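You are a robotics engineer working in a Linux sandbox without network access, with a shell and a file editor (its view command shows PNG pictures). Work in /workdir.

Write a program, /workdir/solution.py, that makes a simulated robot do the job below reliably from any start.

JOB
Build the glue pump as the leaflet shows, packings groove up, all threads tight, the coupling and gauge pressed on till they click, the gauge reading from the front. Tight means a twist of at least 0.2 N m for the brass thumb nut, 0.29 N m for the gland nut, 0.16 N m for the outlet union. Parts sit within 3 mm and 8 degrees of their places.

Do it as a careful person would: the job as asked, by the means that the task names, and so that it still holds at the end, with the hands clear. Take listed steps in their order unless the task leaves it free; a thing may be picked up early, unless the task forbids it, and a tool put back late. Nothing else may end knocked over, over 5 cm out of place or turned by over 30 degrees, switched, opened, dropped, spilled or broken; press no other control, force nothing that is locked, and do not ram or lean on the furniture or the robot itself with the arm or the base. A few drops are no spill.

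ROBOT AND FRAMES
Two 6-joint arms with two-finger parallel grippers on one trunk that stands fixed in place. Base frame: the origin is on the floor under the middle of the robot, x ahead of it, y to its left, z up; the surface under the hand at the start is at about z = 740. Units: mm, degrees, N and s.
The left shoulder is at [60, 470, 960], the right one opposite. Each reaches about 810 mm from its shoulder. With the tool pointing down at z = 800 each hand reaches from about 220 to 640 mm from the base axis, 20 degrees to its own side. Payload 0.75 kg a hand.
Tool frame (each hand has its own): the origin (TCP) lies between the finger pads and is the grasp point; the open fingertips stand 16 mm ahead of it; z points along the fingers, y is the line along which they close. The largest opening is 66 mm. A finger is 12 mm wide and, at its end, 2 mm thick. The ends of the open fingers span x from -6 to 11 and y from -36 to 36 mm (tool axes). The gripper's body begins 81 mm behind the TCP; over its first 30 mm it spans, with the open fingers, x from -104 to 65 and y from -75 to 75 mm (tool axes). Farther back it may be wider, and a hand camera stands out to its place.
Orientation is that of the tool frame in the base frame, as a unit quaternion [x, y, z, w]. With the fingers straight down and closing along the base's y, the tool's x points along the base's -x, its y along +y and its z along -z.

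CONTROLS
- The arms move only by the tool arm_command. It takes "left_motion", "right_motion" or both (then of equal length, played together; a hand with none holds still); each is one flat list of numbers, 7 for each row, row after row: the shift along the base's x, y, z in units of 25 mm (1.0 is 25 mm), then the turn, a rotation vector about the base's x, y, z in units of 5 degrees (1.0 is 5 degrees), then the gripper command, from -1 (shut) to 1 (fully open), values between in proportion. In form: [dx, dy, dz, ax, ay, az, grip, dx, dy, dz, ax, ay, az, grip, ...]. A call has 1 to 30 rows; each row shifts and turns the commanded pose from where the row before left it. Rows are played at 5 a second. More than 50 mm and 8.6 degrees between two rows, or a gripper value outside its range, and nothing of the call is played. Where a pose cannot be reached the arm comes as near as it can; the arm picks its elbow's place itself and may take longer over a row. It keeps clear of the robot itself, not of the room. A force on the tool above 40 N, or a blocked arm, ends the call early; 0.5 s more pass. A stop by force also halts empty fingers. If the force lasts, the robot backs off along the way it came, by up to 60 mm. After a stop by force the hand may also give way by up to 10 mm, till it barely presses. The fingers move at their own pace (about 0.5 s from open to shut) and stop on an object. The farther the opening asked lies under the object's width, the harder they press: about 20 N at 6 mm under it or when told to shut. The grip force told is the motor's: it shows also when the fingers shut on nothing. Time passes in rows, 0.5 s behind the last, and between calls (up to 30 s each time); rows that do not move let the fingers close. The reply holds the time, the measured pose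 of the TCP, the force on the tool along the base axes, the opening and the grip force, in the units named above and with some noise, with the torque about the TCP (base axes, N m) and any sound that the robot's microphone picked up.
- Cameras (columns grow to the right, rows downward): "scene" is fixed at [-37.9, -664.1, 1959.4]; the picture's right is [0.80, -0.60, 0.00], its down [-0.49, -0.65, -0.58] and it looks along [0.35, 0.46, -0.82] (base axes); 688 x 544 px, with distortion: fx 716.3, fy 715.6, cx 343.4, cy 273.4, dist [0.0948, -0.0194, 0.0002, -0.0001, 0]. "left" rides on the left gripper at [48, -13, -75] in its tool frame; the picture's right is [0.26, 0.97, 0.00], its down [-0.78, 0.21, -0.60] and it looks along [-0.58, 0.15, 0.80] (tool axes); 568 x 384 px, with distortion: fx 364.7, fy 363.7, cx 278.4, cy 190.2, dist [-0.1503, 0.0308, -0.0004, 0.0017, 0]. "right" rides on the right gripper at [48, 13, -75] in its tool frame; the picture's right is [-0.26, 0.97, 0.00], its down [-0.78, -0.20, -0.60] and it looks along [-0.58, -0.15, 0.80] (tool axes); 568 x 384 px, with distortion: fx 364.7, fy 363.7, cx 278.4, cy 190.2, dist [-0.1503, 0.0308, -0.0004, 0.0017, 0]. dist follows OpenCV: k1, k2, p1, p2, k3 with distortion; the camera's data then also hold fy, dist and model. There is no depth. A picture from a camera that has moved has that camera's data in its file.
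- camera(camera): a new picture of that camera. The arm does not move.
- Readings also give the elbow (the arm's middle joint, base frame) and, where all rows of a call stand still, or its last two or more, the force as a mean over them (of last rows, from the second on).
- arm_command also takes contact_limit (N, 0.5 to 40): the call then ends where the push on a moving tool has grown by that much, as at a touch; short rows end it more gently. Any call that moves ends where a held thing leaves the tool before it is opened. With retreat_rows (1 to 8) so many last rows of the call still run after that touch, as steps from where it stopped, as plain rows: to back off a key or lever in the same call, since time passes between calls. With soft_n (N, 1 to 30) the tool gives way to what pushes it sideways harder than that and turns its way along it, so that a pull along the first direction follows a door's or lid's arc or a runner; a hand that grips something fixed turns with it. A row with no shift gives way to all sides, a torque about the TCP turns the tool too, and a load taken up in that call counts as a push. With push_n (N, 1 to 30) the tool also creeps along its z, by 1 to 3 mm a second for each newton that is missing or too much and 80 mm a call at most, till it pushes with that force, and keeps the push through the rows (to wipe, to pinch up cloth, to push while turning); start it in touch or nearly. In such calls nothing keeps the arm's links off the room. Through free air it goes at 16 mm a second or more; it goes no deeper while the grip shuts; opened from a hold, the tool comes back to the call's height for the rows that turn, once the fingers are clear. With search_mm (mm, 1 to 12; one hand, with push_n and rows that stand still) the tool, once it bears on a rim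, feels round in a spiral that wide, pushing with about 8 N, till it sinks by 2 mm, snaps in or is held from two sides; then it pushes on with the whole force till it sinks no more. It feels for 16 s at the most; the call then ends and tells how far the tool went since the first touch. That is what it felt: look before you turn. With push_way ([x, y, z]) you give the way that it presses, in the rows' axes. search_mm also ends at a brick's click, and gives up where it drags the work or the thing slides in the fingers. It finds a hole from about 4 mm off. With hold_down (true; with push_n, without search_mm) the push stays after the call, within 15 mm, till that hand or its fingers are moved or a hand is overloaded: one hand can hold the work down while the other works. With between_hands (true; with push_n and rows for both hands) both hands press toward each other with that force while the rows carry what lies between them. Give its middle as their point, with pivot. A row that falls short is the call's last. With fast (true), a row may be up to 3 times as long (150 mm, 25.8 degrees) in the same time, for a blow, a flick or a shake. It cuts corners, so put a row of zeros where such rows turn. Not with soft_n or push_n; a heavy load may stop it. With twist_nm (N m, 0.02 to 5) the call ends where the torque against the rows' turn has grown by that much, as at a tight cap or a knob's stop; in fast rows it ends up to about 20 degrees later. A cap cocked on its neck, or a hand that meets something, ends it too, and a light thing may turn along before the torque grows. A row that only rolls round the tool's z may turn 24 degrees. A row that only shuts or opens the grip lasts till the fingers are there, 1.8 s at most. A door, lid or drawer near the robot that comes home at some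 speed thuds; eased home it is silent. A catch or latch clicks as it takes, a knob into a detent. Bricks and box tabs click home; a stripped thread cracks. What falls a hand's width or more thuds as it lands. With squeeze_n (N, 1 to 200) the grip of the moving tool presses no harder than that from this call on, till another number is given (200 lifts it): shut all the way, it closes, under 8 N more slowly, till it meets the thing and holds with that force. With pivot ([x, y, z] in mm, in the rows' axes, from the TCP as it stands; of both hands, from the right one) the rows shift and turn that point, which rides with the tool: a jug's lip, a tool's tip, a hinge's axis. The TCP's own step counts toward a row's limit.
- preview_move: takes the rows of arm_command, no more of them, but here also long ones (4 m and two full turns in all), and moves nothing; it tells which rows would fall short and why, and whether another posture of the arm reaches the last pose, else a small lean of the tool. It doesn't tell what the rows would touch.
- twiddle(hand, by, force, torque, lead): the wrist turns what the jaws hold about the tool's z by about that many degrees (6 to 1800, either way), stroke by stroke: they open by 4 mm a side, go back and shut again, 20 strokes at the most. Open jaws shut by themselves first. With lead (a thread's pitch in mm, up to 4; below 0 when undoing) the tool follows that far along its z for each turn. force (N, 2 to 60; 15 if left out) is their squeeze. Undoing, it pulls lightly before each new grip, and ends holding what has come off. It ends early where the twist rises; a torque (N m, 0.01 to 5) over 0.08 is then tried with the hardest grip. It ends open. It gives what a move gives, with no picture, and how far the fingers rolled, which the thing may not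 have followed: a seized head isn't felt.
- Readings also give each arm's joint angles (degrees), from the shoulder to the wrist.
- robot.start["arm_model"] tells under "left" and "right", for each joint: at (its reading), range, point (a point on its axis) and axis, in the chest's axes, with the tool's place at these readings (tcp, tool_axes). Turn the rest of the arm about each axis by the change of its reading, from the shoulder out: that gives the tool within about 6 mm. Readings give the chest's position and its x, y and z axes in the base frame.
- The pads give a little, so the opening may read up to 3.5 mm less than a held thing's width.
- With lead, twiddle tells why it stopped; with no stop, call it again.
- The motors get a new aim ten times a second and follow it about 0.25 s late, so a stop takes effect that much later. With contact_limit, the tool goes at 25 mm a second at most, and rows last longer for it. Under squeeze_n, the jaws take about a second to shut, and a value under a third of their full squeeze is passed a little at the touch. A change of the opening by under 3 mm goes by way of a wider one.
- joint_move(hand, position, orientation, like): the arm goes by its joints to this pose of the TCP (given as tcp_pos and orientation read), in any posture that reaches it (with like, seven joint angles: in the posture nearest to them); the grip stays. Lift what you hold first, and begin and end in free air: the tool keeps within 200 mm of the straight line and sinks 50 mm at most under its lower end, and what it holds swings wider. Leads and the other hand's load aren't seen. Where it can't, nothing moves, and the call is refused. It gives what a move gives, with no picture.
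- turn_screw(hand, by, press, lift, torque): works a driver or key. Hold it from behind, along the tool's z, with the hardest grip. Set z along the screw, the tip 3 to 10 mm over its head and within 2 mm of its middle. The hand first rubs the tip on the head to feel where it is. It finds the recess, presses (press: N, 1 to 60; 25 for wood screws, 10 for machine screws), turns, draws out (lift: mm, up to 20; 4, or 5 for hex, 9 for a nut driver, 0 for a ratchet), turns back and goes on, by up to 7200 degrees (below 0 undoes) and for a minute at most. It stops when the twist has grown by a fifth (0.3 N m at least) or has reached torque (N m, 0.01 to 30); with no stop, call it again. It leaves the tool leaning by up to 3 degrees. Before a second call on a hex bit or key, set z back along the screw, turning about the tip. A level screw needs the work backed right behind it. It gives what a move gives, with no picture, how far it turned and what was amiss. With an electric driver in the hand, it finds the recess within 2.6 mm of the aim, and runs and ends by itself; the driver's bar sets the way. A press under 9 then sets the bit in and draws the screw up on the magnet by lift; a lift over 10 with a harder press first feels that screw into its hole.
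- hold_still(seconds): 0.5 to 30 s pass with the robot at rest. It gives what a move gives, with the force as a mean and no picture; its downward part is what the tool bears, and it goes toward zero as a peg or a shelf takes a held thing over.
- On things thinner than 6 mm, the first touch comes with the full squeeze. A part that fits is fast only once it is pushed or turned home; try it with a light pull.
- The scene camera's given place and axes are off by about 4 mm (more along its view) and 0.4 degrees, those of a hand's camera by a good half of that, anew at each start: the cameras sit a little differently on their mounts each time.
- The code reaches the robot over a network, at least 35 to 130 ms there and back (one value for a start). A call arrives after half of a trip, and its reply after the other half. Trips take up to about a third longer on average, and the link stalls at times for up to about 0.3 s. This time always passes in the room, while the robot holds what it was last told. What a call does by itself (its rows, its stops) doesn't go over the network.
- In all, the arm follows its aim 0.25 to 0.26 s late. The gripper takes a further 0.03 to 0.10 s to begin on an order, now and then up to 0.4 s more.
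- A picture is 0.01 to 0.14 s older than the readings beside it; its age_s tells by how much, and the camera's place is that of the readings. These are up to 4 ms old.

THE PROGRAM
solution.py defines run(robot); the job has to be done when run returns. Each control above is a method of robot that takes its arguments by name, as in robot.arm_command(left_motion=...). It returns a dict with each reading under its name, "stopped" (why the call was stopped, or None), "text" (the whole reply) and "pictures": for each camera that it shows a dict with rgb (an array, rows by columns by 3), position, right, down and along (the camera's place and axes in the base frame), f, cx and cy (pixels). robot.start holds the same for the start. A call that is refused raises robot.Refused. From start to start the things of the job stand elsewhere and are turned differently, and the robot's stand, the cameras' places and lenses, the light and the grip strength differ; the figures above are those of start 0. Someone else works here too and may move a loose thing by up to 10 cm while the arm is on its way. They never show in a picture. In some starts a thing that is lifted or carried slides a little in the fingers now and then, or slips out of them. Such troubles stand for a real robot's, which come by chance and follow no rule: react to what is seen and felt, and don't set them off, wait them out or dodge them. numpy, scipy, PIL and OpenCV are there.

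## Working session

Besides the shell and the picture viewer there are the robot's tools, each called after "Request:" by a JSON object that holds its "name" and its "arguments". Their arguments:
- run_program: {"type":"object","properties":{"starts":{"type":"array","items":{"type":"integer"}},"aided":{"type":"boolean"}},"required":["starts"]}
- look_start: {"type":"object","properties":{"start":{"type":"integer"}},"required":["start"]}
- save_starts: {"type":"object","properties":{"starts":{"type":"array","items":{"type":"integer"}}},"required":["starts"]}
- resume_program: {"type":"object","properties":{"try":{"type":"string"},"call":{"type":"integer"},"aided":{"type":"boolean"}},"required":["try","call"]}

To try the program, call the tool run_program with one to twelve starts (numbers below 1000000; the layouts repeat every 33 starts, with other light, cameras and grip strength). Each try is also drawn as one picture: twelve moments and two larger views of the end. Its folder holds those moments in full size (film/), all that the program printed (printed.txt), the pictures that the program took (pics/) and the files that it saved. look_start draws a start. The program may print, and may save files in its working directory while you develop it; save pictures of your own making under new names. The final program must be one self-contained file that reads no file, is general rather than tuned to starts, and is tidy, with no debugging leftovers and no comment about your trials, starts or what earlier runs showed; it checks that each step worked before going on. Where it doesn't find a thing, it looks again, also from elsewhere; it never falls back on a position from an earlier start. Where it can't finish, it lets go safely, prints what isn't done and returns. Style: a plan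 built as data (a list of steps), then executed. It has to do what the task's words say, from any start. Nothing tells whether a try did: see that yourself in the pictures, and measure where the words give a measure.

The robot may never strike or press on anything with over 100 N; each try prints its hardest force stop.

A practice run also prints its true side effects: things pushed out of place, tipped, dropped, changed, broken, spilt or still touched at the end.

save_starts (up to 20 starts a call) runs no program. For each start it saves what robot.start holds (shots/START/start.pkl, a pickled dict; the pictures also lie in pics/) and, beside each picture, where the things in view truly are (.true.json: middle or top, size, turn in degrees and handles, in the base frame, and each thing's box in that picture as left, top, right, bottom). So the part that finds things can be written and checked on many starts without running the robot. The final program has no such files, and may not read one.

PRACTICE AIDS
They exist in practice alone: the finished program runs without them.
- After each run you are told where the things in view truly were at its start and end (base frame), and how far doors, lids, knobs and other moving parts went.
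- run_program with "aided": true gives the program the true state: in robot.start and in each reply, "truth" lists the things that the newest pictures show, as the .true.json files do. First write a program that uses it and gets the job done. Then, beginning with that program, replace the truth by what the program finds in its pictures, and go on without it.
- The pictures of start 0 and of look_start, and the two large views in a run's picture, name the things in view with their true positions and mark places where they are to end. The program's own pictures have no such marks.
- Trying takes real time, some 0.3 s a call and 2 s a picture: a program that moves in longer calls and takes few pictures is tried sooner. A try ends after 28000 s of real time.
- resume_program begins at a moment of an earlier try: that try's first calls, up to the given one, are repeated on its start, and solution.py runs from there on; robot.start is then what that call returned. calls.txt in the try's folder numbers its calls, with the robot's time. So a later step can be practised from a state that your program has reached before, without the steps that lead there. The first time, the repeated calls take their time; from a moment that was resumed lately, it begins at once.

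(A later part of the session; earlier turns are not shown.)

```bash
cd /workdir; cat src/a_arm.py src/b_shapes.py
```

```text
import re

import cv2
import numpy as np
from scipy import ndimage
from scipy.spatial.transform import Rotation

TABLE = 740.0
UP = np.array([0.0, 0.0, 1.0])
DOWN = np.diag([-1.0, 1.0, -1.0])
CIRCLE = np.array([(np.cos(angle), np.sin(angle), 0) for angle in np.arange(12) * np.pi / 6])
JOINTS = [0, 1, 3, 4, 5, 6]
WRIST = 200.0
REACH = 585.0
WIDEST = 66.0
norm = np.linalg.norm


class Trouble(Exception):
    """An attempt did not work."""


class Impasse(Exception):
    """Trying again would not help."""


class Stopped(Trouble):
    """A move ended early."""


def turn(vector):
    """Rotation matrix of a rotation vector in degrees."""
    return cv2.Rodrigues(np.radians(np.asarray(vector, float)))[0]


def spin(degrees):
    return turn([0, 0, degrees])


def turn_between(before, after):
    return Rotation.from_matrix(after @ before.T).as_rotvec(degrees=True)


def heading(vector):
    return np.degrees(np.arctan2(vector[1], vector[0]))


def wrap(degrees, period=360):
    return (degrees + period / 2) % period - period / 2


def cross(a, b):
    return a[..., [1, 2, 0]] * b[..., [2, 0, 1]] - a[..., [2, 0, 1]] * b[..., [1, 2, 0]]


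def hand_axes(bearing, lean=0.0):
    """Fingers down, camera looking toward bearing, fingertips leaning that way."""
    return spin(bearing) @ turn([0, -lean, 0]) @ DOWN


def bearing_of(axes):
    return heading(axes[:, 1]) - 90


def lean_of(axes):
    return np.degrees(np.arcsin(-axes[2, 0]))


def squared(matrix):
    left, _, right = np.linalg.svd(np.array(matrix, float))
    return left @ right


def camera_axes(picture):
    return squared([picture["right"], picture["down"], picture["along"]]).T


# ------------------------------------------------------------------ the arms

class Arm:
    """Moves one hand to true poses, allowing for joint offsets and joint friction."""

    FRICTION = np.array([0.14, 1.2, 0.33, 0.15, 0.2, 0.3])
    SAG = np.array([0.0, -1.3, -0.45, 0.05, 0.1, 0.0])
    STIFFNESS = np.array([1350.0, 2300.0, 2700.0, 500.0, 750.0, 180.0])

    def __init__(self, robot, name, heard):
        self.robot, self.name, self.heard = robot, name, heard
        self.errors = np.zeros(15)  # joint offsets, camera shift, camera turn, shoulder shift
        model, chest = robot.start["arm_model"][name], np.array(robot.start["chest position"])
        self.home = np.array(model["at"])[JOINTS]
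        self.limits = np.array(model["range"])[JOINTS]
        self.points = np.array(model["point"])[JOINTS] + chest
        self.axes = np.array(model["axis"])[JOINTS]
        self.axes /= norm(self.axes, axis=1)[:, None]
        self.tool = np.array(model["tcp"]) + chest, squared(model["tool_axes"]).T
        self.shoulder, self.side = self.points[1], np.sign(self.points[1, 1])
        self.forearm = np.arange(40, 260, 25)[:, None] * np.sign(self.axes[3] @ (self.points[2] - self.points[4]))
        self.read(robot.start)
        (at, axes, _), picture = self.forward(self.joints), robot.start["pictures"][name]
        self.mount = axes.T @ (picture["position"] - at), axes.T @ camera_axes(picture)
        self.grip, self.rows = self.opening, 0
        self.sag, self.friction, self.wrist_lead = self.SAG.copy(), self.FRICTION.copy(), self.FRICTION.copy()
        self.doubt = np.array([np.diag([0.1 + 0.15 * f, 0.3 * f]) ** 2 for f in self.FRICTION])
        self.lose_aim()

    def forward(self, joints):
        """Tool position, tool axes and Jacobian (per radian) at these joint angles."""
        rotation, shift, axes, points = np.eye(3), np.zeros(3), [], []
        for axis, point, angle in zip(self.axes, self.points, joints - self.home):
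            axes.append(rotation @ axis)
            points.append(rotation @ point + shift)
            step = turn(axis * angle)
            shift = rotation @ (point - step @ point) + shift
            rotation = rotation @ step
        position, axes = rotation @ self.tool[0] + shift, np.array(axes)
        return position, rotation @ self.tool[1], np.c_[cross(axes, position - points), axes].T

    def inverse(self, position, axes, joints):
        joints = np.array(joints, float)
        for _ in range(40):
            at, turned, jacobian = self.forward(joints)
            miss = np.r_[position - at, np.radians(turn_between(turned, axes))]
            step = np.degrees(np.linalg.lstsq(jacobian, miss, rcond=None)[0])
            joints += step * min(1, 15 / (abs(step).max() + 1e-9))
            if abs(step).max() < 2e-3:
                return joints
        raise Trouble(f"the {self.name} hand does not reach {np.round(position)}")

    def read(self, reply):
        self.reply = reply
        self.read_pose = (np.array(reply[self.name + "_tcp_pos"]),
                          Rotation.from_quat(reply[self.name + "_orientation"]).as_matrix())
        self.joints = np.array(reply[self.name + "_joint angles"])[JOINTS]
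        at, _, jacobian = self.forward(self.joints)
        self.joints += np.degrees(np.linalg.pinv(jacobian[:3]) @ (self.read_pose[0] - at))
        self.opening = reply[self.name + "_opening"]
        self.listen(reply)

    def listen(self, reply):
        for sounds in re.findall(r"heard: (.*)", reply.get("text", "")):
            self.heard += re.findall(r"\w+", sounds)

    def truly(self, joints):
        position, axes, jacobian = self.forward(joints + self.errors[:6])
        return position + self.errors[12:], axes, jacobian

    def pose(self):
        """Where the tool truly is."""
        return self.truly(self.joints)[:2]

    def twist(self):
        """The twist about the upright that withstands a clockwise turn, less the last joint's friction."""
        along = self.pose()[1][:, 2]
        return (self.reply[self.name + "_wrist_torque"] @ along + self.friction[5] * self.STIFFNESS[5] / 1000) / along[2]

    def hull(self, joints, points):
        """These points of the tool, and the underside of the forearm, in the room."""
        position, axes, jacobian = self.truly(joints)
        under = position - WRIST * axes[:, 2] + self.forearm * jacobian[3:, 3] - 32 * UP
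        return np.vstack([position + points @ axes.T] + [under + side * jacobian[3:, 1] for side in (-22, 0, 22)])

    def solve(self, position, axes, near=None):
        """Motor angles that truly put the tool at this pose."""
        if near is None:
            out = position - WRIST * axes[:, 2] - self.shoulder
            roll = wrap(bearing_of(axes) - heading(out))
            near = np.array([heading(out) * self.axes[0, 2], 20, 90, 0, 65, roll * np.sign(self.axes[5, 2])])
        return self.inverse(position - self.errors[12:], axes, near + self.errors[:6]) - self.errors[:6]

    def play(self, aims, rest=0, **options):
        """Sends motor angles as rows."""
        aims = np.clip(list(aims) + [aims[-1]] * rest, self.limits[:, 0] + 1, self.limits[:, 1] - 1)
        aims = self.split(aims, 3 if options.get("fast") else 1)
        self.rows += len(aims)
        for first in range(0, len(aims), 30):
            rows, (at, turned, _) = [], self.forward(self.aim)
            for self.aim in aims[first:first + 30]:
                position, axes, _ = self.forward(self.aim)
                rows += [*(position - at) / 25, *turn_between(turned, axes) / 5, np.clip(self.grip / 33 - 1, -1, 1)]
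                at, turned = position, axes
            try:
                self.read(self.robot.arm_command(**{self.name + "_motion": [float(v) for v in rows]}, **options))
                stopped = self.reply["stopped"] or ("out of reach" in self.reply["text"] and "it fell short")
            except self.robot.Refused as refusal:
                stopped = refusal
            if stopped:
                self.lose_aim()
                raise Stopped(f"the {self.name} arm was stopped: {stopped}")
            if self.is_empty():
                raise Trouble(f"the {self.name} fingers are shut on nothing")

    def is_empty(self):
        return self.grip == 0 and self.opening < 1.2

    def lose_aim(self):
        """After a stop, the commanded pose is only roughly known."""
        self.aim, self.strain, self.way, self.sure = self.joints.copy(), np.zeros(6), np.zeros(6), False

    def regain_aim(self):
        """A move by the joints, to where the arm already is, sets the commanded pose exactly; many rows let it drift."""
        if self.sure and self.rows < 100:
            return
        aim = self.joints + self.lead(self.joints, 0)
        position, axes, _ = self.forward(aim)
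        try:
            self.read(self.robot.joint_move(hand=self.name, position=position.tolist(), like=self.reply[self.name + "_joint angles"],
                                            orientation=Rotation.from_matrix(axes).as_quat().tolist()))
            self.aim, self.way, self.sure, self.rows = aim, np.zeros(6), True, 0
        except self.robot.Refused:
            self.sure = False

    def shares(self, joints):
        """The shares of the learnt sag and friction that each joint has in this posture."""
        position, axes, _ = self.forward(joints)
        reach = norm((position - WRIST * axes[:, 2] - self.shoulder)[:2])
        return np.array([[1, reach / 470, 1, 1, 1, 1], [1, 0.36 + reach / 800, 1, 1, 1, 1]])

    def lead(self, joints, way):
        """How far the command has to lie from these angles for the joints to move that way."""
        return (self.shares(joints) * [self.sag, way * self.friction]).sum(0)

    def slack_lead(self, share):
        """The present lead, cut back to a share of what it takes to move each joint."""
        return np.clip(self.aim - self.joints, self.lead(self.joints, -share), self.lead(self.joints, share))

    def go(self, path, rest=1, learn=True, **options):
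        """Runs along motor angles, leading each joint by its friction."""
        before, last, lead, way, aims = self.joints, self.joints, self.slack_lead(0.7), np.zeros(6), []
        for joints in path:
            moving = abs(joints - last) > 0.04
            way = np.where(moving, np.sign(joints - last), way)
            last = np.where(moving, joints, last)
            lead = np.where(moving, self.lead(joints, way), lead)
            aims.append(joints + lead)
        self.way, self.strain = way, np.zeros(6)
        self.play(aims, rest, **options)
        self.doubt += np.diag([0.003, 0.002]) ** 2 * norm(self.joints[1:3] - before[1:3]) ** 2 + np.diag([2e-4, 1e-4])
        if learn and self.sure:
            self.learn_friction(way, self.joints - before)

    def learn_friction(self, way, moved):
        shares, surprises = self.shares(self.joints), self.aim - self.joints - self.lead(self.joints, way)
        for joint in np.flatnonzero(way):
            if abs(moved[joint]) > 0.06 or surprises[joint] * way[joint] > 0:
                sense, doubt = shares[:, joint] * [1, way[joint]], self.doubt[joint]
                gain = doubt @ sense / (sense @ doubt @ sense + 0.13 ** 2)
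                self.sag[joint] += gain[0] * np.clip(surprises[joint], -1, 1)
                self.friction[joint] += gain[1] * np.clip(surprises[joint], -1, 1)
                doubt -= np.outer(gain, sense @ doubt)
        self.friction = np.clip(self.friction, 0.3 * self.FRICTION, 2.5 * self.FRICTION)

    def relax(self):
        """Stops pressing, without moving."""
        self.way, self.strain = np.zeros(6), np.zeros(6)
        self.play([self.joints + self.slack_lead(0.5)])

    def split(self, aims, stride):
        """Adds rows between aims that lie too far apart for one row."""
        rows, last = [], self.aim
        for aim in aims:
            (at, turned, _), (position, axes, _) = self.forward(last), self.forward(aim)
            count = int(max(norm(position - at) / 46, norm(turn_between(turned, axes)) / 8.2) / stride) + 1
            rows += list(np.linspace(last, aim, count + 1)[1:])
            last = aim
        return rows

    def line(self, position, axes, step=30.0, start=None):
        """Motor angles along a straight line that slows toward its end."""
        path = [self.joints if start is None else start]
        at, turned, _ = self.truly(path[0])
        rotation = turn_between(turned, axes)
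        count = int(max(norm(position - at) / step, norm(rotation) / 6)) + 1
        shares = np.linspace(0, 1, count + 1)[1:]
        if norm(position - at) > 8:
            shares = np.r_[shares[:-1], 1 - 0.3 / count, 1]
        for share in shares:
            path.append(self.solve(at + share * (position - at), turn(share * rotation) @ turned, path[-1]))
        return path[1:]

    def swing(self, position, axes, start=None):
        """Motor angles for a long move at height, around the shoulder."""
        start = self.joints if start is None else start
        at, goal = self.truly(start)[0], self.solve(position, axes)
        count = int(max(norm(position - at) / 38, abs(goal - start).max() / 7)) + 1
        path = []
        for share in np.r_[np.linspace(0, 1, count + 1)[1:-1], 1 - 0.3 / count]:
            joints = start + share * (goal - start)
            point, turned, _ = self.truly(joints)
            point[2] = at[2] + share * (position[2] - at[2])
            path.append(self.solve(self.within_reach(point, turned), turned, joints))
        return path + [goal]

    def within_reach(self, position, axes, reach=REACH):
        """The position, drawn toward the shoulder as far as the arm's length asks."""
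        out = position - WRIST * axes[:, 2] - self.shoulder
        spare = np.sqrt(max(reach ** 2 - out[2] ** 2, 0)) / norm(out[:2])
        return position - np.r_[out[:2], 0] * max(1 - spare, 0)

    def rates(self, point):
        """Where a point of the tool is, and how it moves for each degree of each joint."""
        position, axes, jacobian = self.truly(self.joints)
        return position + axes @ point, np.radians(jacobian[:3] + cross(jacobian[3:].T, axes @ point).T)

    def above(self, point, goal, height):
        """From where the shoulder alone would lower a point of the tool by that height onto goal."""
        rates = self.rates(point)[1][:, 1]
        return goal + rates * height / rates[2]

    def trim(self, point, goal, tolerance, arc=False):
        """Brings a point of the tool over goal, or onto the shoulder's arc through it.

        The joints stick and slip, so the wrist takes a run-up and tries till it comes to rest well.
        """
        for _ in range(8):
            at, rates = self.rates(point)
            miss = (self.above(point, goal, arc * (at - goal)[2]) - at)[:2]
            step = np.linalg.solve(rates[:2, 3:5], miss)
            off = abs(step) * norm(rates[:2, 3:5], axis=0) > tolerance
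            if not off.any():
                break
            if norm(miss) > 5:
                position, axes = self.pose()
                self.go(self.line(position + [*miss, 0], axes))
                continue
            way, target = np.r_[0, 0, 0, -1.0 * off, 0], self.joints + np.r_[0, 0, 0, step, 0]
            aim = np.where(way, target + self.lead(target, 0) + way * self.wrist_lead, self.aim)
< truncated lines 328-350 >
...           step[[1, 3, 4]] = np.linalg.solve(rates[:, [1, 3, 4]], goal + short * UP - at)
            self.nudge(step, int(drop / 5) + 2)
            owed += self.rates(point)[0][2] - goal[2] - short
        note("descend", tries=_, owed=owed, miss=self.rates(point)[0] - goal)
        if owed > 9:
            self.relax()

    def sink(self, depth, point):
        """Lowers a point of the tool with the shoulder alone, so that the wrist holds still if it meets something."""
        self.nudge(np.eye(6)[1] * -depth / self.rates(point)[1][2, 1], int(depth / 2.5) + 1)

    def correction(self, point, goal, most):
        """The turns of the wrist, so many degrees at the most, that bring a point of the tool over goal."""
        at, rates = self.rates(point)
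        return np.clip(np.linalg.solve(rates[:2, 3:5], (goal - at)[:2]), -most, most)

    def wiggle(self, point, goal, width, roll=0.0):
        """Lets a point of the tool circle round goal and roll to and fro, widening and narrowing again; both in degrees."""
        centre = self.aim.copy()
        centre[3:] = (self.joints + self.strain + self.sag)[3:] + [*self.correction(point, goal, 1), 0]
        shares = np.r_[np.linspace(0.35, 1, 15), np.linspace(0.9, 0, 9)]
        angles = np.arange(len(shares)) * np.pi / 3.5
        sway = shares * [width * np.cos(angles), width * np.sin(angles), roll * np.sin(0.6 * angles)]
        self.way[3:] = 0
        self.play(centre + sway.T @ np.eye(6)[3:])

    def push(self, point, goal, force):
        """Presses straight down with that force, while the wrist keeps a point of the tool over goal."""
        strain = self.forward(self.joints)[2][2] * -force / self.STIFFNESS
        aim = self.aim + strain - self.strain
        aim[1:3] = (self.joints + strain + self.lead(self.joints, np.eye(6)[1] * np.sign(strain)))[1:3]
        aim[3:5] += 0.8 * self.correction(point, goal, 0.4)
        self.strain = strain
        self.play(np.linspace(self.aim, aim, 3)[1:], 1)

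    def lift(self, height, step=30.0, **options):
        position, axes = self.pose()
        self.go(self.line(self.within_reach(position + height * UP, axes, REACH + 10), axes, step), **options)

    def set_grip(self, opening, **options):
        self.grip = min(opening, WIDEST)
        self.play([self.aim], **options)

    def expect_new_load(self):
        self.doubt[1:3, 0, 0] += 0.06
from a_arm import *
from functools import lru_cache
from scipy.spatial import ConvexHull


# ------------------------------------------------------------------ the parts

class Kind:
    """A sort of part: turned outlines of (radius, height), listed outward over the top and on round.

    A corner with a third entry is too faint to look for. face: the height and the radii of the round top face.
    """

    def __init__(self, name, colour=None, face=None, profile=(), ball=0.0, pieces=(), lines=(), ground=None, period=0):
        self.name, self.colour, self.face, self.ball = name, colour, face, ball
        self.pieces, self.period = pieces, period
        self.ground = ground or face and ("table", face[2] + 8)
        if ball:
            profile = [(0.97 * ball * np.sin(a), ball * (1 + 0.97 * np.cos(a)), 0) for a in np.linspace(0, np.pi, 9)]
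        self.cones, self.rings = np.zeros((0, 6)), np.zeros((0, 6))
        self.lines = np.array(lines, float).reshape(-1, 6)
        if len(profile):
            corners = np.array([corner[:2] for corner in profile], float)
            following = np.roll(corners, -1, 0)
            out = (following - corners)[:, ::-1] * [-1, 1] / norm(following - corners, axis=1)[:, None]
            out += np.roll(out, 1, 0)
            sharp = [len(corner) == 2 and corner[0] > 0 for corner in profile]
            self.cones = np.c_[0 * corners, corners, following][corners[:, 0] + following[:, 0] > 0.01]
            self.rings = np.c_[0 * corners, corners, out / norm(out, axis=1)[:, None]][sharp]
        for piece, (x, y, z) in pieces:
            self.cones = np.vstack([self.cones, piece.cones + [x, y, 0, z, 0, z]])
            self.rings = np.vstack([self.rings, piece.rings + [x, y, 0, z, 0, 0]])
            self.lines = np.vstack([self.lines, piece.lines + [x, y, z] * 2])
        self.height = self.cones[:, 3].max()
        self.radius = (norm(self.cones[:, :2], axis=1) + self.cones[:, [2, 4]].max(1)).max()
        self.mark = np.array([0, 0, face[0] if face else self.height])

    def rests(self, steepest=180):
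        """The ways in which it can lie on a table: (tilt, height of the middle of its underside)."""
        if self.ball or self.pieces or self is GASKET:
            return [(0, 0.0)]
        radii, heights = (np.linspace(self.cones[:, k], self.cones[:, k + 2], 21)[1::2] for k in (2, 3))
        centre = np.array([0, np.average(heights, weights=radii ** 2 * (self.cones[:, 3] - self.cones[:, 5]))])
        corners = np.vstack([self.cones[:, 2:4], self.cones[:, 2:4] * [-1, 1]])
        hull, rests = ConvexHull(corners), []
        for ends, (out, up, offset) in zip(corners[hull.simplices], hull.equations):
            along = (ends - centre) @ [up, -out] / (-offset - up * centre[1])
            if out > -1e-6 and min(along) < -0.15 and max(along) > 0.15:
                rests.append((round(np.degrees(np.arccos(-up))), -offset))
        return sorted(rest for rest in rests if rest[0] <= steepest)

    @lru_cache(None)
    def columns(self):
        """Upright cylinders (x, y, radius, top) that together hold it."""
        tops = {}
        for x, y, r, z in self.cones[:, :4]:
            tops[x, y, r] = max(z, tops.get((x, y, r), 0))
        if self.ground and self.ground[0] == "green":
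            tops.update({(x, y, 27): PLATE for x in np.linspace(-100, 100, 7) for y in (-27, 11, 49)})
        if self is CASTING:
            tops.update({(0.65 * x, 0.65 * y, 10): 19 for x, y, _ in CORNERS})
        return np.array([(x, y, r, z) for (x, y, r), z in tops.items()
                         if not any(key[:2] == (x, y) and key[2] > r and top >= z for key, top in tops.items())])

    def blocks(self, starts, ways):
        """Which of these rays, in the part's own frame, hit it."""
        cx, cy, r0, z0, r1, z1 = self.cones.T
        (x, y, z), (dx, dy, dz) = starts.T[:, :, None], ways.T[:, :, None]
        x, y, flat = x - cx, y - cy, z0 == z1
        slope = (r1 - r0) / np.where(flat, 1, z1 - z0)
        r, dr = r0 + slope * (z - z0), slope * dz
        a, b, c = dx * dx + dy * dy - dr * dr + 1e-12, x * dx + y * dy - r * dr, x * x + y * y - r * r
        root = np.sqrt(np.maximum(b * b - a * c, 0))
        t = (z0 - z) / (dz + 1e-12)
        r = np.hypot(x + t * dx, y + t * dy)
        hit = flat & (t > 0) & ((r - r0) * (r - r1) <= 0)
        for t in (-b - root) / a, (-b + root) / a:
            hit |= ~flat & (root > 0) & (t > 0) & ((z + t * dz - z0) * (z + t * dz - z1) <= 0)
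        return hit.any(1)

    def outline(self, eye, step):
        """Points and tangents of the edges that show from eye, in the part's own frame."""
        edges = []
        for x, y, r, z, out, up in self.rings:
            count = max(10, int(2 * np.pi * r / step))
            angles = (np.arange(count) + 0.5) * 2 * np.pi / count
            radial = np.c_[np.cos(angles), np.sin(angles), 0 * angles]
            edges.append(np.c_[radial * r + [x, y, z], cross(UP, radial), radial * out + up * UP])
        lines = [(line[:3], line[3:], UP) for line in self.lines]
        for x, y, r, top, r1, bottom in self.cones:
            away = eye[:2] - [x, y]
            if r == r1 and top - bottom > 4 and norm(away) > 1.3 * r:
                for side in -1, 1:
                    radial = spin(heading(away) + side * np.degrees(np.arccos(r / norm(away))))[:, 0]
                    lines.append((radial * r + [x, y, bottom], radial * r + [x, y, top], radial))
        for start, end, out in lines:
            count = max(1, int(norm(end - start) / step / 2))
            points = start + (np.arange(count)[:, None] + 0.5) / count * (end - start)
            edges.append(np.c_[points, np.tile(np.r_[(end - start) / norm(end - start), out], (count, 1))])
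        if self.ball:
            # A polished ball shows its rim and, more clearly, the mirrored horizon.
            toward = (eye - self.ball * UP) / norm(eye - self.ball * UP)
            angles = np.linspace(0, 2 * np.pi, max(20, int(5 * self.ball / step)), endpoint=False)
            level = np.c_[np.cos(angles), np.sin(angles), 0 * angles]
            for out in toward + level, cross(toward, level[::2]):
                out /= norm(out, axis=1)[:, None]
                along = np.roll(out, 1, 0) - np.roll(out, -1, 0)
                edges.append(np.c_[self.ball * (UP + out), along / norm(along, axis=1)[:, None], out])
        points, tangents, out = np.split(np.vstack(edges), 3, axis=1)
        shows = ~self.blocks(points + 0.12 * out, eye - points)
        return points[shows], tangents[shows]


class Body:
    """A part at a place: base is the middle of its underside."""

    def __init__(self, kind, base, axes=np.eye(3)):
        self.kind, self.base, self.axes = kind, np.array(base, float), axes
        self.support = self.shown = self.evidence = 0.0
        self.unrest = 0  # the largest tilt that a knock or a fall may have given it

    def point(self, *local):
        return self.base + self.axes @ np.array(local, float)

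    def mark(self):
        return self.point(*self.kind.mark)

    def middle(self):
        return self.point(0, 0, self.kind.height / 2)

    def heading(self):
        return bearing_of(self.axes)

    def tilt(self):
        return np.degrees(np.arccos(np.clip(self.axes[2, 2], -1, 1)))

    def turned(self, vector, pivot):
        return Body(self.kind, pivot + turn(vector) @ (self.base - pivot), turn(vector) @ self.axes)

    def swivelled(self, most):
        """The body, and if it is not round, the same turned about its axis by up to so many degrees."""
        return [self.turned(by * self.axes[:, 2], self.base) for by in (range(-most, most + 1, 6) if self.kind.pieces else [0])]

    def blocks(self, points, eye):
        return self.kind.blocks((points - self.base) @ self.axes, (eye - points) @ self.axes)

    def columns(self):
        """Upright cylinders (x, y, radius, top) that together hold it."""
        kind, (upright, aside) = self.kind, (abs(self.axes[2, 2]), norm(self.axes[:2, 2]))
        if self.tilt() > 25:
            top = self.middle()[2] + upright * kind.height / 2 + aside * kind.radius
            return np.array([[*self.middle()[:2], np.hypot(aside * kind.height / 2, kind.radius), top]])
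        columns = kind.columns()
        return np.insert(self.base + columns[:, [0, 1, 3]] @ self.axes.T, 2, columns[:, 2], axis=1)


def resting(kind, rest, bearing, spot):
    """The part lying in one of its ways, its middle over a spot of the ground, its top toward bearing."""
    axes = spin(bearing) @ turn([0, rest[0], 0])
    return Body(kind, spot + rest[1] * UP - axes[:, 2] * [1, 1, 0] * kind.height / 2, axes)


def polygon(corners):
    return [(*a, *b) for a, b in zip(corners, corners[1:] + corners[:1])]


PACKING = [(6.4, 0), (6.4, 8), (8.4, 8), (9.7, 5, 0), (11.1, 8), (13, 8), (13, 0)]
SEAT = Kind("valve seat", "white", (16, 8.8, 15), [(5.8, 0), (5.8, 13), (8.8, 16), (15, 16), (15, 0)])
LARGE_BALL = Kind("large ball", "mirror", (13, 0, 6.8), ball=9.5)
SMALL_BALL = Kind("small ball", "mirror", (9.6, 0, 5), ball=7)
CAGE = Kind("ball cage", "brass", (34, 0, 17.6), [(0, 34), (17.2, 34), (18.5, 32.7), (18.5, 0), (15.4, 0), (15.4, 31, 0), (0, 31)])
CYLINDER = Kind("cylinder", "steel", (76, 19.4, 22),
                [(19.4, 0, 0), (19.4, 76), (22, 76), (22, 62.3), (27, 62.3), (27, 59, 0), (23.6, 59, 0), (23.6, 0)])
GASKET = Kind("gasket", "orange", (8, 22.6, 27.4), [(22.6, 0), (22.6, 8), (27.4, 8), (27.4, 0)])
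PISTON = Kind("piston", "white", (16, 0, 19), [(0, 101), (4, 101), (6, 98), (6, 16), (19, 16), (19, 0), (0, 0)])
NUT = Kind("thumb nut", "brass", (15, 4.3, 13.2),
           [(4.3, 0), (4.3, 15), (13.2, 15), (13.5, 5.5), (8.5, 5), (8.5, 0)])
RING = Kind("support ring", "brass", (8, 6.6, 13), [(6.3, 0), (6.3, 7), (7.5, 8), (13, 8), (13, 0)])
BLUE = Kind("blue packing", "blue", (8, 6.4, 13), PACKING)
WHITE = Kind("white packing", "white", (8, 6.4, 13), PACKING)
GLAND = Kind("gland nut", "brass", (22, 6.7, 22.7), [(6.7, 16, 0), (6.7, 22), (22.8, 22), (22.8, 0), (18.5, 0), (18.5, 16, 0)])
COUPLING = Kind("coupling", "red", (24.5, 0, 10), [(0, 24.5), (10, 24.5), (10, 21.3), (7.5, 21.3, 0), (7.5, 17.4, 0), (11, 17.4),
                                                   (11, 0), (6.5, 0), (6.5, 11, 0), (0, 11)])
UNION = Kind("outlet union", "steel", (29, 0, 15), [(0, 45), (4, 45), (4, 31), (15, 29), (15, 0), (11.5, 0), (11.5, 25, 0), (0, 25)])
GAUGE = Kind("gauge", "white", (30, 20, 22.3), [(0, 30), (20, 30), (22.3, 29.5), (22.3, 27.5, 0), (22, 27.4, 0), (22, 14.3), (19.5, 12.3),
                                                (11.5, 12.3), (11.5, 0), (5.5, 0), (4.3, 1.5), (4.3, 12, 0), (0, 12)], period=360)
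BOX = Kind("stuffing box", "steel", (43, 14, 18), [(13.7, 14, 0), (13.7, 41.5), (15, 43), (18, 43), (18, 17, 0), (28.1, 17), (28.1, 0)])
EAR = Kind("ear", "green", (17.2, 4.9, 11.2), [(4.9, 6, 0), (4.9, 17.2), (11.2, 17.2), (11.2, 6)])
POCKET = Kind("pocket", "steel", (26, 15.5, 19), [(5.8, 20), (15.5, 20.1, 0), (15.5, 26), (19, 26), (19, 20)])
STUD = Kind("stud", "steel", (121, 0, 3.5), [(0, 121), (2.9, 121), (4, 119.5, 0), (4, 97, 0), (6.5, 97), (6.5, 20), (0, 20)])
BOSS = Kind("outlet boss", "steel", (34, 4.3, 11), [(4.3, 20, 0), (4.3, 32), (6.5, 34), (11, 34), (11, 20)])
NIPPLE = Kind("gauge nipple", "brass", (38, 0, 2.6), [(0, 38), (2.6, 38), (4, 36, 0), (4, 27.5), (7.7, 27.4, 0), (7.7, 20, 0), (0, 20)],
              lines=polygon([spin(angle) @ [9, 0, 27.5] for angle in range(30, 360, 60)]))
NEEDLE = 225
CORNERS = [spin(angle)[:, 0] * 58 for angle in (90, 210, 330)]
BOSS_AT, NIPPLE_AT, PLATE = (97.2, 10, 0), (-96.8, 10, 0), 20
CASTING = Kind("top casting", "steel", BOX.face, pieces=[(BOX, (0, 0, 0))] + [(EAR, at) for at in CORNERS], ground=("table", 48), period=120,
               lines=[np.array([(30, side, 15), (48, side, 15)]) @ spin(heading(at)).T for at in CORNERS for side in (-7.7, 7.7)])
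PLATE_MIDDLE, PLATE_HALF = np.array([0, 13, 18]), np.array([122, 61])
PLATE_EDGES = polygon([PLATE_MIDDLE + [*PLATE_HALF * corner, 0] for corner in ((-1, -1), (1, -1), (1, 1), (-1, 1))])


def pump_of(pieces):
    return Kind("pump foot", "steel", POCKET.face, pieces=pieces, lines=PLATE_EDGES, ground=("green", 28))


FOOT = pump_of([(POCKET, (0, 0, 0)), (BOSS, BOSS_AT), (NIPPLE, NIPPLE_AT)] + [(STUD, at) for at in CORNERS])
LOOSE = {SEAT: 1, LARGE_BALL: 1, CAGE: 1, CYLINDER: 1, GASKET: 1, PISTON: 1, CASTING: 1, NUT: 3, RING: 1,
         BLUE: 2, WHITE: 1, GLAND: 1, COUPLING: 1, SMALL_BALL: 1, UNION: 1, GAUGE: 1}
```

```bash
cd /workdir; sed -n 322,355p src/a_arm.py; cat src/c_sight.py
```

```text
            if norm(miss) > 5:
                position, axes = self.pose()
                self.go(self.line(position + [*miss, 0], axes))
                continue
            way, target = np.r_[0, 0, 0, -1.0 * off, 0], self.joints + np.r_[0, 0, 0, step, 0]
            aim = np.where(way, target + self.lead(target, 0) + way * self.wrist_lead, self.aim)
            self.play([aim - way * share for share in (1.7, 1.7, 0.8, 0.2, 0)])
            self.way = np.where(way, way, self.way)
            self.wrist_lead += 0.5 * way * np.clip(target - self.joints, -0.5, 0.5)
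        note("trim", tries=_, miss=miss)

    def nudge(self, step, rows):
        """A short move, in which joints that go on their way keep the lead that they were seen to need."""
        way = np.sign(step) * (abs(step) > 0.05)
        first = self.joints + np.where((way == 0) | (way == self.way), self.aim - self.joints, self.lead(self.joints, way))
        self.way = np.where(way, way, self.way)
        self.play(np.linspace(first, first + step * abs(way), rows + 1)[1:], 1)

    def descend(self, point, goal):
        """Lowers a point of the tool onto goal with shoulder and wrist, or till it rests on something."""
        owed = 0.0
        for _ in range(5):
            at, rates = self.rates(point)
            drop = at[2] - goal[2]
            short = min(drop / 2, 0.08 * drop * (drop > 5) + 4 * (self.way[1] * rates[2, 1] >= 0))
            if drop < 0.6 or owed > 9:
                break
            step = np.zeros(6)
            step[[1, 3, 4]] = np.linalg.solve(rates[:, [1, 3, 4]], goal + short * UP - at)
            self.nudge(step, int(drop / 5) + 2)
            owed += self.rates(point)[0][2] - goal[2] - short
        note("descend", tries=_, owed=owed, miss=self.rates(point)[0] - goal)
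        if owed > 9:
            self.relax()
from b_shapes import *
import copy
from scipy import fft, special


# ------------------------------------------------------------------ the pictures

FINGER = np.array([(16, -0.3, 9.2, 0, 2), (-25, -17, 19, 3.5, 18), (-36, -21, 27, 4.5, 23),
                   (-48, -26, 30, 6, 26), (-58, -23, 24, 7, 26.5)])


def sample(picture, pixels):
    grid = pixels.reshape(-1, pixels.shape[-2], 2).astype(np.float32)
    found = cv2.remap(picture, grid, None, cv2.INTER_LINEAR, borderMode=cv2.BORDER_REPLICATE)
    return found.reshape(pixels.shape[:-1] + picture.shape[2:])


def edge_field(picture):
    """Each pixel's edge direction as a doubled angle, of length near 1 on a clear edge."""
    dx, dy = (cv2.Sobel(picture, -1, a, 1 - a, scale=1 / 8) for a in (1, 0))
    xx, yy, xy = (cv2.transform(a * b, np.ones((1, 3))) for a, b in ((dx, dx), (dy, dy), (dx, dy)))
    return np.dstack([xx - yy, 2 * xy]) / (xx + yy + 50)[..., None]


class View:
    """One picture of a hand's camera, and where that camera truly was."""

    def __init__(self, arm, picture):
        self.arm, self.opening, self.rgb = arm, arm.opening, picture["rgb"]
        self.focus = np.array([picture["f"], picture.get("fy", picture["f"])])
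        self.middle, self.lens = np.array([picture["cx"], picture["cy"]]), np.array(picture["dist"], float)
        hand = camera_axes(picture) @ arm.mount[1].T
        self.joints = arm.inverse(picture["position"] - hand @ arm.mount[0], hand, arm.joints)
        self.place()
        self.free = self.beside_fingers()

    @property
    @lru_cache(2)
    def picture(self):
        return cv2.GaussianBlur(self.rgb.astype(np.float32), (0, 0), 0.7)

    @property
    @lru_cache(2)
    def field(self):
        return cv2.GaussianBlur(edge_field(self.picture), (0, 0), 1)

    def place(self):
        errors, mount = self.arm.errors, self.arm.mount
        self.at, self.hand, self.jacobian = self.arm.truly(self.joints)
        self.eye = self.at + self.hand @ (mount[0] + errors[6:9])
        self.axes = self.hand @ turn(errors[9:12]) @ mount[1]

    def imagined(self, joints, opening):
        """What this camera would take in from another posture."""
        view = copy.copy(self)
        view.joints, view.opening = joints, opening
        view.place()
        if opening != self.opening:
            view.free = view.beside_fingers()
        return view

    def pixels(self, points):
        local = (points - self.eye) @ self.axes
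        x, y = (np.clip(local[..., k] / np.maximum(local[..., 2], 1), -1.5, 1.5) for k in (0, 1))
        (k1, k2, p1, p2, k3), r = self.lens, x * x + y * y
        gain = 1 + r * (k1 + r * (k2 + r * k3)) + 2 * (p1 * y + p2 * x)
        return np.stack([x * gain + p2 * r, y * gain + p1 * r], -1) * self.focus + self.middle

    def beside_fingers(self):
        free = np.zeros(self.rgb.shape[:2], np.uint8)
        free[1:-1, 1:-1] = 1
        for side in -1, 1:
            for pair in zip(FINGER, FINGER[1:]):
                corners = np.array([(x, side * (self.opening / 2 + y), row[0])
                                    for row in pair for x in row[1:3] for y in row[3:]])
                hull = cv2.convexHull(self.pixels(self.at + corners @ self.hand.T).astype(np.int32))
                cv2.fillConvexPoly(free, hull, 0)
        return cv2.erode(free, cv2.getStructuringElement(cv2.MORPH_ELLIPSE, (11, 11)))

    def shows(self, pixels):
        return sample(self.free, pixels) > 0

    def clear_of(self, bodies, points):
        """Which of these points none of the bodies hides."""
        clear = np.ones(len(points), bool)
        for body in bodies:
            clear &= ~body.blocks(points + 0.004 * (self.eye - points), self.eye)
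        return clear

    def edges(self, body, others=(), spacing=3.0, near=None):
        """The body's visible edge points, their pixels, the normals there, and the visible share."""
        step = spacing * norm(body.mark() - self.eye) / self.focus[0]
        points, tangents = body.kind.outline((self.eye - body.base) @ body.axes, step)
        points, tangents = body.base + points @ body.axes.T, tangents @ body.axes.T
        if near:
            close = norm(points - near[0], axis=1) < near[1]
            points, tangents = points[close], tangents[close]
        if not len(points):
            return points, points[:, :2], points[:, :2], 0.0
        pixels = self.pixels(points)
        along = self.pixels(points + 0.1 * tangents) - pixels
        normals = along[:, ::-1] * [-1, 1] / (norm(along, axis=1)[:, None] + 1e-9)
        keep = self.shows(pixels)
        keep[keep] = self.clear_of(others, points[keep])
        return points[keep], pixels[keep], normals[keep], keep.mean()

    def search(self, body, others, reach, near=None, frame=np.eye(3)):
        """The shift of the body, along the frame's first two axes, that lays its edges on the picture's."""
        points, pixels, normals, _ = self.edges(body, others, 4.0, near)
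        if len(pixels) < 8:
            return 0.0, np.zeros(3)
        centre = points.mean(0)
        depth = max((centre - self.eye) @ self.axes[:, 2], 50)
        reach = int(reach * self.focus[0] / depth) + 2
        steps = np.arange(-reach, reach + 1, 1 + reach // 16)
        shifts = np.stack(np.meshgrid(steps, steps), -1).reshape(-1, 2)
        doubled = np.c_[normals[:, 0] ** 2 - normals[:, 1] ** 2, 2 * normals.prod(1)]
        scores = (sample(self.field, pixels + shifts[:, None]) * doubled).sum(2).mean(1)
        best = np.argmax(scores - 0.03 * (norm(shifts, axis=1) / reach) ** 2)
        rates = self.pixels(centre + frame.T[:2]) - self.pixels(centre)
        return scores[best], frame[:, :2] @ np.linalg.lstsq(rates.T, shifts[best], rcond=None)[0]

    def nearest_edges(self, pixels, normals, width):
        """How far along each normal the picture's edge lies, and how clear it is."""
        offsets = np.arange(-width - 1.5, width + 1.51, 0.5)
        across, along = pixels[:, None] + offsets[:, None] * normals[:, None], normals[:, None, ::-1] * [1, -1]
        profile = sum(sample(self.picture, across + k * along) for k in (-1, 0, 1)) / 3
        slope, offsets = norm(profile[:, 2:] - profile[:, :-2], axis=2), offsets[2:-2]
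        before, here, after = slope[:, :-2], slope[:, 1:-1], slope[:, 2:]
        merit = (here >= before) * (here > after) * np.sqrt(here) * np.exp(-(offsets / width) ** 2)
        best = np.arange(len(merit)), merit.argmax(1)
        before, here, after, found = before[best], here[best], after[best], merit[best] > 0
        miss = offsets[best[1]] + found * 0.25 * (before - after) / np.minimum(before - 2 * here + after, -1e-6)
        return miss, found * here ** 2 / (here ** 2 + 64)

    def fit(self, guess, others=(), reach=0.0, doubt=(5, 5, 0.01, 0.01, 0.01, 3), frame=np.eye(3), near=None):
        """The pose near guess that the picture shows. doubt: mm along and degrees about frame's axes."""
        body = Body(guess.kind, guess.base, guess.axes)
        if reach:
            body.base += self.search(body, others, reach, near, frame)[1]
        prior, moved = np.diag(np.r_[doubt[:3], np.radians(doubt[3:])] ** -2.0), np.zeros(6)
        for width in 3.5, 2.5, 2.0, 1.5, 1.5:
            points, pixels, normals, body.shown = self.edges(body, others, near=near)
            if len(points) < 12:
                body.support = body.evidence = 0.0
                return body
            miss, clear = self.nearest_edges(pixels, normals, width)
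            rates = np.stack([((self.pixels(points + 0.01 * way) - pixels) * normals).sum(1) for way in np.eye(3)], 1)
            mark = body.mark()
            rates = 100 * np.c_[rates @ frame, cross(points - mark, rates) @ frame]
            step = np.zeros(6)
            for _ in range(3):
                weights = clear / (1 + ((miss - rates @ step) / (0.4 * width)) ** 2) / 4
                step = np.linalg.solve((rates.T * weights) @ rates + prior, (rates.T * weights) @ miss - prior @ moved)
            moved += step
            rotation = turn(np.degrees(frame @ step[3:]))
            body.axes, body.base = rotation @ body.axes, mark + frame @ step[:3] + rotation @ (body.base - mark)
            body.support = np.mean(clear * np.exp(-(miss - rates @ step) ** 2))
            body.evidence = (body.support - 0.3) * len(points)
        return body

    def best_fit(self, guesses, others=(), **options):
        return max((self.fit(guess, others, **options) for guess in guesses), key=lambda fit: fit.support)

    def in_fingers(self, guess):
        """The pose of a held part, which may have slid or swung there."""
        def best(starts, reach, doubt):
            return max((self.fit(start, (), reach, doubt, self.hand) for start in starts),
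                       key=lambda fit: fit.evidence - 1.5 * abs(wrap(fit.heading() - guess.heading())) * bool(fit.kind.pieces))

        (x, y, z), seen = self.hand.T, best(guess.swivelled(18), 3, (2, 1.5, 1, 1, 3, 3))
        wide = seen
        for _ in range(3 * (seen.support < 0.55)):
            swung = [wide.turned(by, self.at + 12 * z) for by in (-14 * y, -7 * y, 7 * y, 14 * y, -4 * x, 4 * x)]
            slid = [Body(wide.kind, wide.base + by * z, wide.axes) for by in (-9, -6, -3, 3, 6)]
            wide = best(wide.swivelled(12) + swung + slid, 7, (3, 1.5, 3, 2, 4, 4))
        return wide if wide.support > seen.support + 0.08 else seen

    def lying_at(self, kind, spot, others, reach, rests):
        """The part in that of its resting poses, its middle on the line of sight to spot, which the picture bears out best."""
        guesses = []
        for rest in rests:
            rise = resting(kind, rest, 0, spot).middle()[2] - spot[2]
            under = spot + (self.eye - spot) * [1, 1, 0] * rise / (self.eye - spot)[2]
            turned = []
            for bearing in range(0, kind.period if kind.pieces else 360 if rest[0] % 180 else 1, 12):
                body = resting(kind, rest, bearing, under)
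                score, shift = self.search(body, others, reach)
                body.base += shift
                turned.append((score, body))
            guesses += sorted(turned, key=lambda guess: -guess[0])[:4]
        return max((self.fit(body, others, doubt=(5, 5, 0.5, 1, 1, 8)) for _, body in guesses), key=lambda fit: fit.evidence)

    def table_colour(self):
        """The table is the bluest large surface in a picture."""
        colours = cv2.blur(self.rgb, (5, 5))[::4, ::4][self.free[::4, ::4] > 0]
        colours = colours[colours[:, 1] > 55]
        if len(colours) < 100:
            return np.array([130, 150, 165])
        blueness = tint_of(colours) @ [-1, 1] - abs(tint_of(colours).sum(1) + 0.07) / 2
        return np.median(colours[abs(blueness - np.percentile(blueness, 85)) < 0.05], 0)

    def has_colour(self, body, share=0.55, others=()):
        """Whether a small part shows its colour; the larger ones are known well enough by their edges."""
        kind = body.kind
        if kind.ball or kind.height > 25:
            return True
        points = body.base + np.vstack([(r0 + r1) / 2 * CIRCLE + (z0 + z1) / 2 * UP for _, _, r0, z0, r1, z1 in kind.cones]) @ body.axes.T
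        pixels = self.pixels(points)
        like = likeness(sample(self.picture, pixels[None]), self.table_colour())[kind.colour][0]
        shown = self.shows(pixels) & self.clear_of(others, points)
        return like[shown].sum() > share * shown.sum()

    def turned_to_fit(self, body):
        """How well each heading, in steps of one degree, lays the body's edges on the picture's."""
        points, tangents = body.kind.outline(UP * 1e4, 4.0)
        spins = np.array([spin(angle).T for angle in range(360)])
        pixels = self.pixels(body.base + points @ spins)
        x, y = np.moveaxis(self.pixels(body.base + (points + 0.1 * tangents) @ spins) - pixels, -1, 0)
        field = sample(cv2.GaussianBlur(self.field, (0, 0), 1.1), pixels)
        agreement = (field[..., 0] * (y * y - x * x) - field[..., 1] * 2 * x * y) / (x * x + y * y + 1e-9)
        return ((agreement - 0.1) * self.shows(pixels)).mean(1)

    def needle(self, gauge):
        """How red the dial is along each heading, in steps of one degree, on a line through or beside its middle."""
        lines = np.dstack(np.meshgrid(np.arange(2, 17, 0.5), np.arange(-2, 2.1, 0.4), 0))
        pixels = self.pixels(gauge.mark() + np.array([lines @ spin(angle).T for angle in range(360)]))
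        red = tint_of(sample(self.picture, pixels))[..., 0]
        return ndimage.gaussian_filter1d(((red - np.median(red)) * self.shows(pixels)).mean(2).max(1), 2, mode="wrap")

    def plate_near(self, pump):
        """The pump, shifted and turned so that its plate covers the most green and the least table."""
        grid = np.dstack(np.meshgrid(np.arange(-190, 191, 2), np.arange(-130, 131, 2), 0)) + PLATE_MIDDLE
        table, choices, (wide, deep) = self.table_colour(), [], PLATE_HALF // 2
        for angle in range(-32, 33, 2):
            axes = spin(angle) @ pump.axes
            pixels = self.pixels(pump.base + grid @ axes.T)
            like = likeness(sample(self.picture, pixels), table)
            cover = cv2.blur((like["green"] - like["table"]) * self.shows(pixels), (2 * wide + 1, 2 * deep + 1))[deep:-deep, wide:-wide]
            shift = grid[deep:-deep, wide:-wide].reshape(-1, 3)[cover.argmax()] - PLATE_MIDDLE
            choices.append((cover.max(), Body(pump.kind, pump.base + axes @ shift, axes)))
        return max(choices, key=lambda choice: choice[0])[1]

    def candidates(self, kinds):
        """Places on the table where a round top face of these kinds seems to lie."""
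        height, size = self.eye[2] - TABLE, 600
        scale, nadir = height / 300, self.eye[:2]
        ahead = self.axes[:2, 2] / max(-self.axes[2, 2], 0.5)
        corner = nadir + ahead * height * 0.8 - size / 2 * scale
        grid = np.dstack([*np.meshgrid(np.arange(size), np.arange(size), indexing="ij")]) * scale + corner
        pixels = self.pixels(np.dstack([grid, np.full((size, size), TABLE)]))
        flat, free = sample(self.picture, pixels), self.shows(pixels)
        kx, ky = np.meshgrid(fft.fftfreq(size), fft.rfftfreq(size), indexing="ij")
        k, angle = (2 * np.pi * np.hypot(kx, ky) + 1e-6).astype(np.float32), np.arctan2(ky, kx).astype(np.float32)
        field, soft = edge_field(flat) * free[..., None], np.exp(-0.3 * k * k)
        edges = soft * (fft.rfft2(field[..., 1]) * np.sin(2 * angle) - fft.rfft2(field[..., 0]) * np.cos(2 * angle))
        tints = {name: soft * fft.rfft2(like * free) for name, like in likeness(flat, self.table_colour()).items()}
        for kind in kinds:
            z, inner, outer = kind.face
            grow = height / (height - z)
            radii = [r * grow / scale * k for r in (inner, outer) if r]
            rings = fft.irfft2(edges * sum(special.j0(x) - 2 * special.j1(x) / x for x in radii)) / len(radii)
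            tint = fft.irfft2(tints[kind.colour] * special.j0((inner + outer) / 2 * grow / scale * k))
            around = fft.irfft2(tints[kind.ground[0]] * special.j0(kind.ground[1] * grow / scale * k))
            score = rings * (0.15 + 0.85 * tint) * np.clip(around / (0.85 if kind.ball else 0.6) + 0.1, 0, 1)
            peaks = np.argwhere((score == cv2.dilate(score, np.ones((15, 15)))) & (score > 0.2))
            for peak in sorted(peaks, key=lambda at: -score[tuple(at)])[:10 if kind.ball else LOOSE.get(kind, 1) + 3]:
                yield score[tuple(peak)], Body(kind, [*nadir + (grid[tuple(peak)] - nadir) / grow, TABLE])


def tint_of(rgb):
    """Redness and blueness against green, which do not change with the brightness."""
    logs = np.log(np.asarray(rgb, np.float32) + 8)
    return logs[..., [0, 2]] - logs[..., 1:2]


def likeness(rgb, table):
    """How much each pixel looks like each of the materials."""
    red, blue = np.moveaxis(tint_of(rgb) - tint_of(table), -1, 0)
    light = rgb[..., 1] / np.float32(table[1])
    contrast = rgb[..., 1] / (cv2.medianBlur(rgb[..., 1].astype(np.uint8), 31) + 1.0) - 1
    glare = np.clip((rgb.min(-1) - 205) / 30, 0, 1)

    def within(value, low, high, soft=0.06):
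        return np.clip(np.minimum(value - low, high - value) / soft + 0.5, 0, 1)

    return {"table": within(red, -0.13, 0.08, 0.04) * within(blue, -0.07, 0.1, 0.04) * within(light, 0.5, 9),
            "black": within(light, -1, 0.55) * within(blue, -0.15, 0.2),
            "mirror": within(abs(contrast), 0.07, 9, 0.1) * within(blue, -0.32, 0.12) * within(red, -0.2, 0.35),
            "steel": within(red, -0.2, 0.24) * within(blue, -0.2, 0.15),
            "white": np.maximum(within(red - blue, 0.09, 0.42) * within(blue, -0.24, 0.03), glare),
            "brass": np.maximum(within(red, 0.1, 0.55) * within(blue, -1.4, -0.2), 0.7 * glare),
            "orange": within(red, 0.5, 1.3) * within(blue, -1.5, -0.33),
            "red": within(red, 0.6, 3) * within(blue, -0.75, 0.3),
            "blue": within(red, -2, -0.25) * within(blue, 0.15, 1),
            "green": within(red, -0.8, -0.04) * within(blue, -0.6, -0.16)}
```

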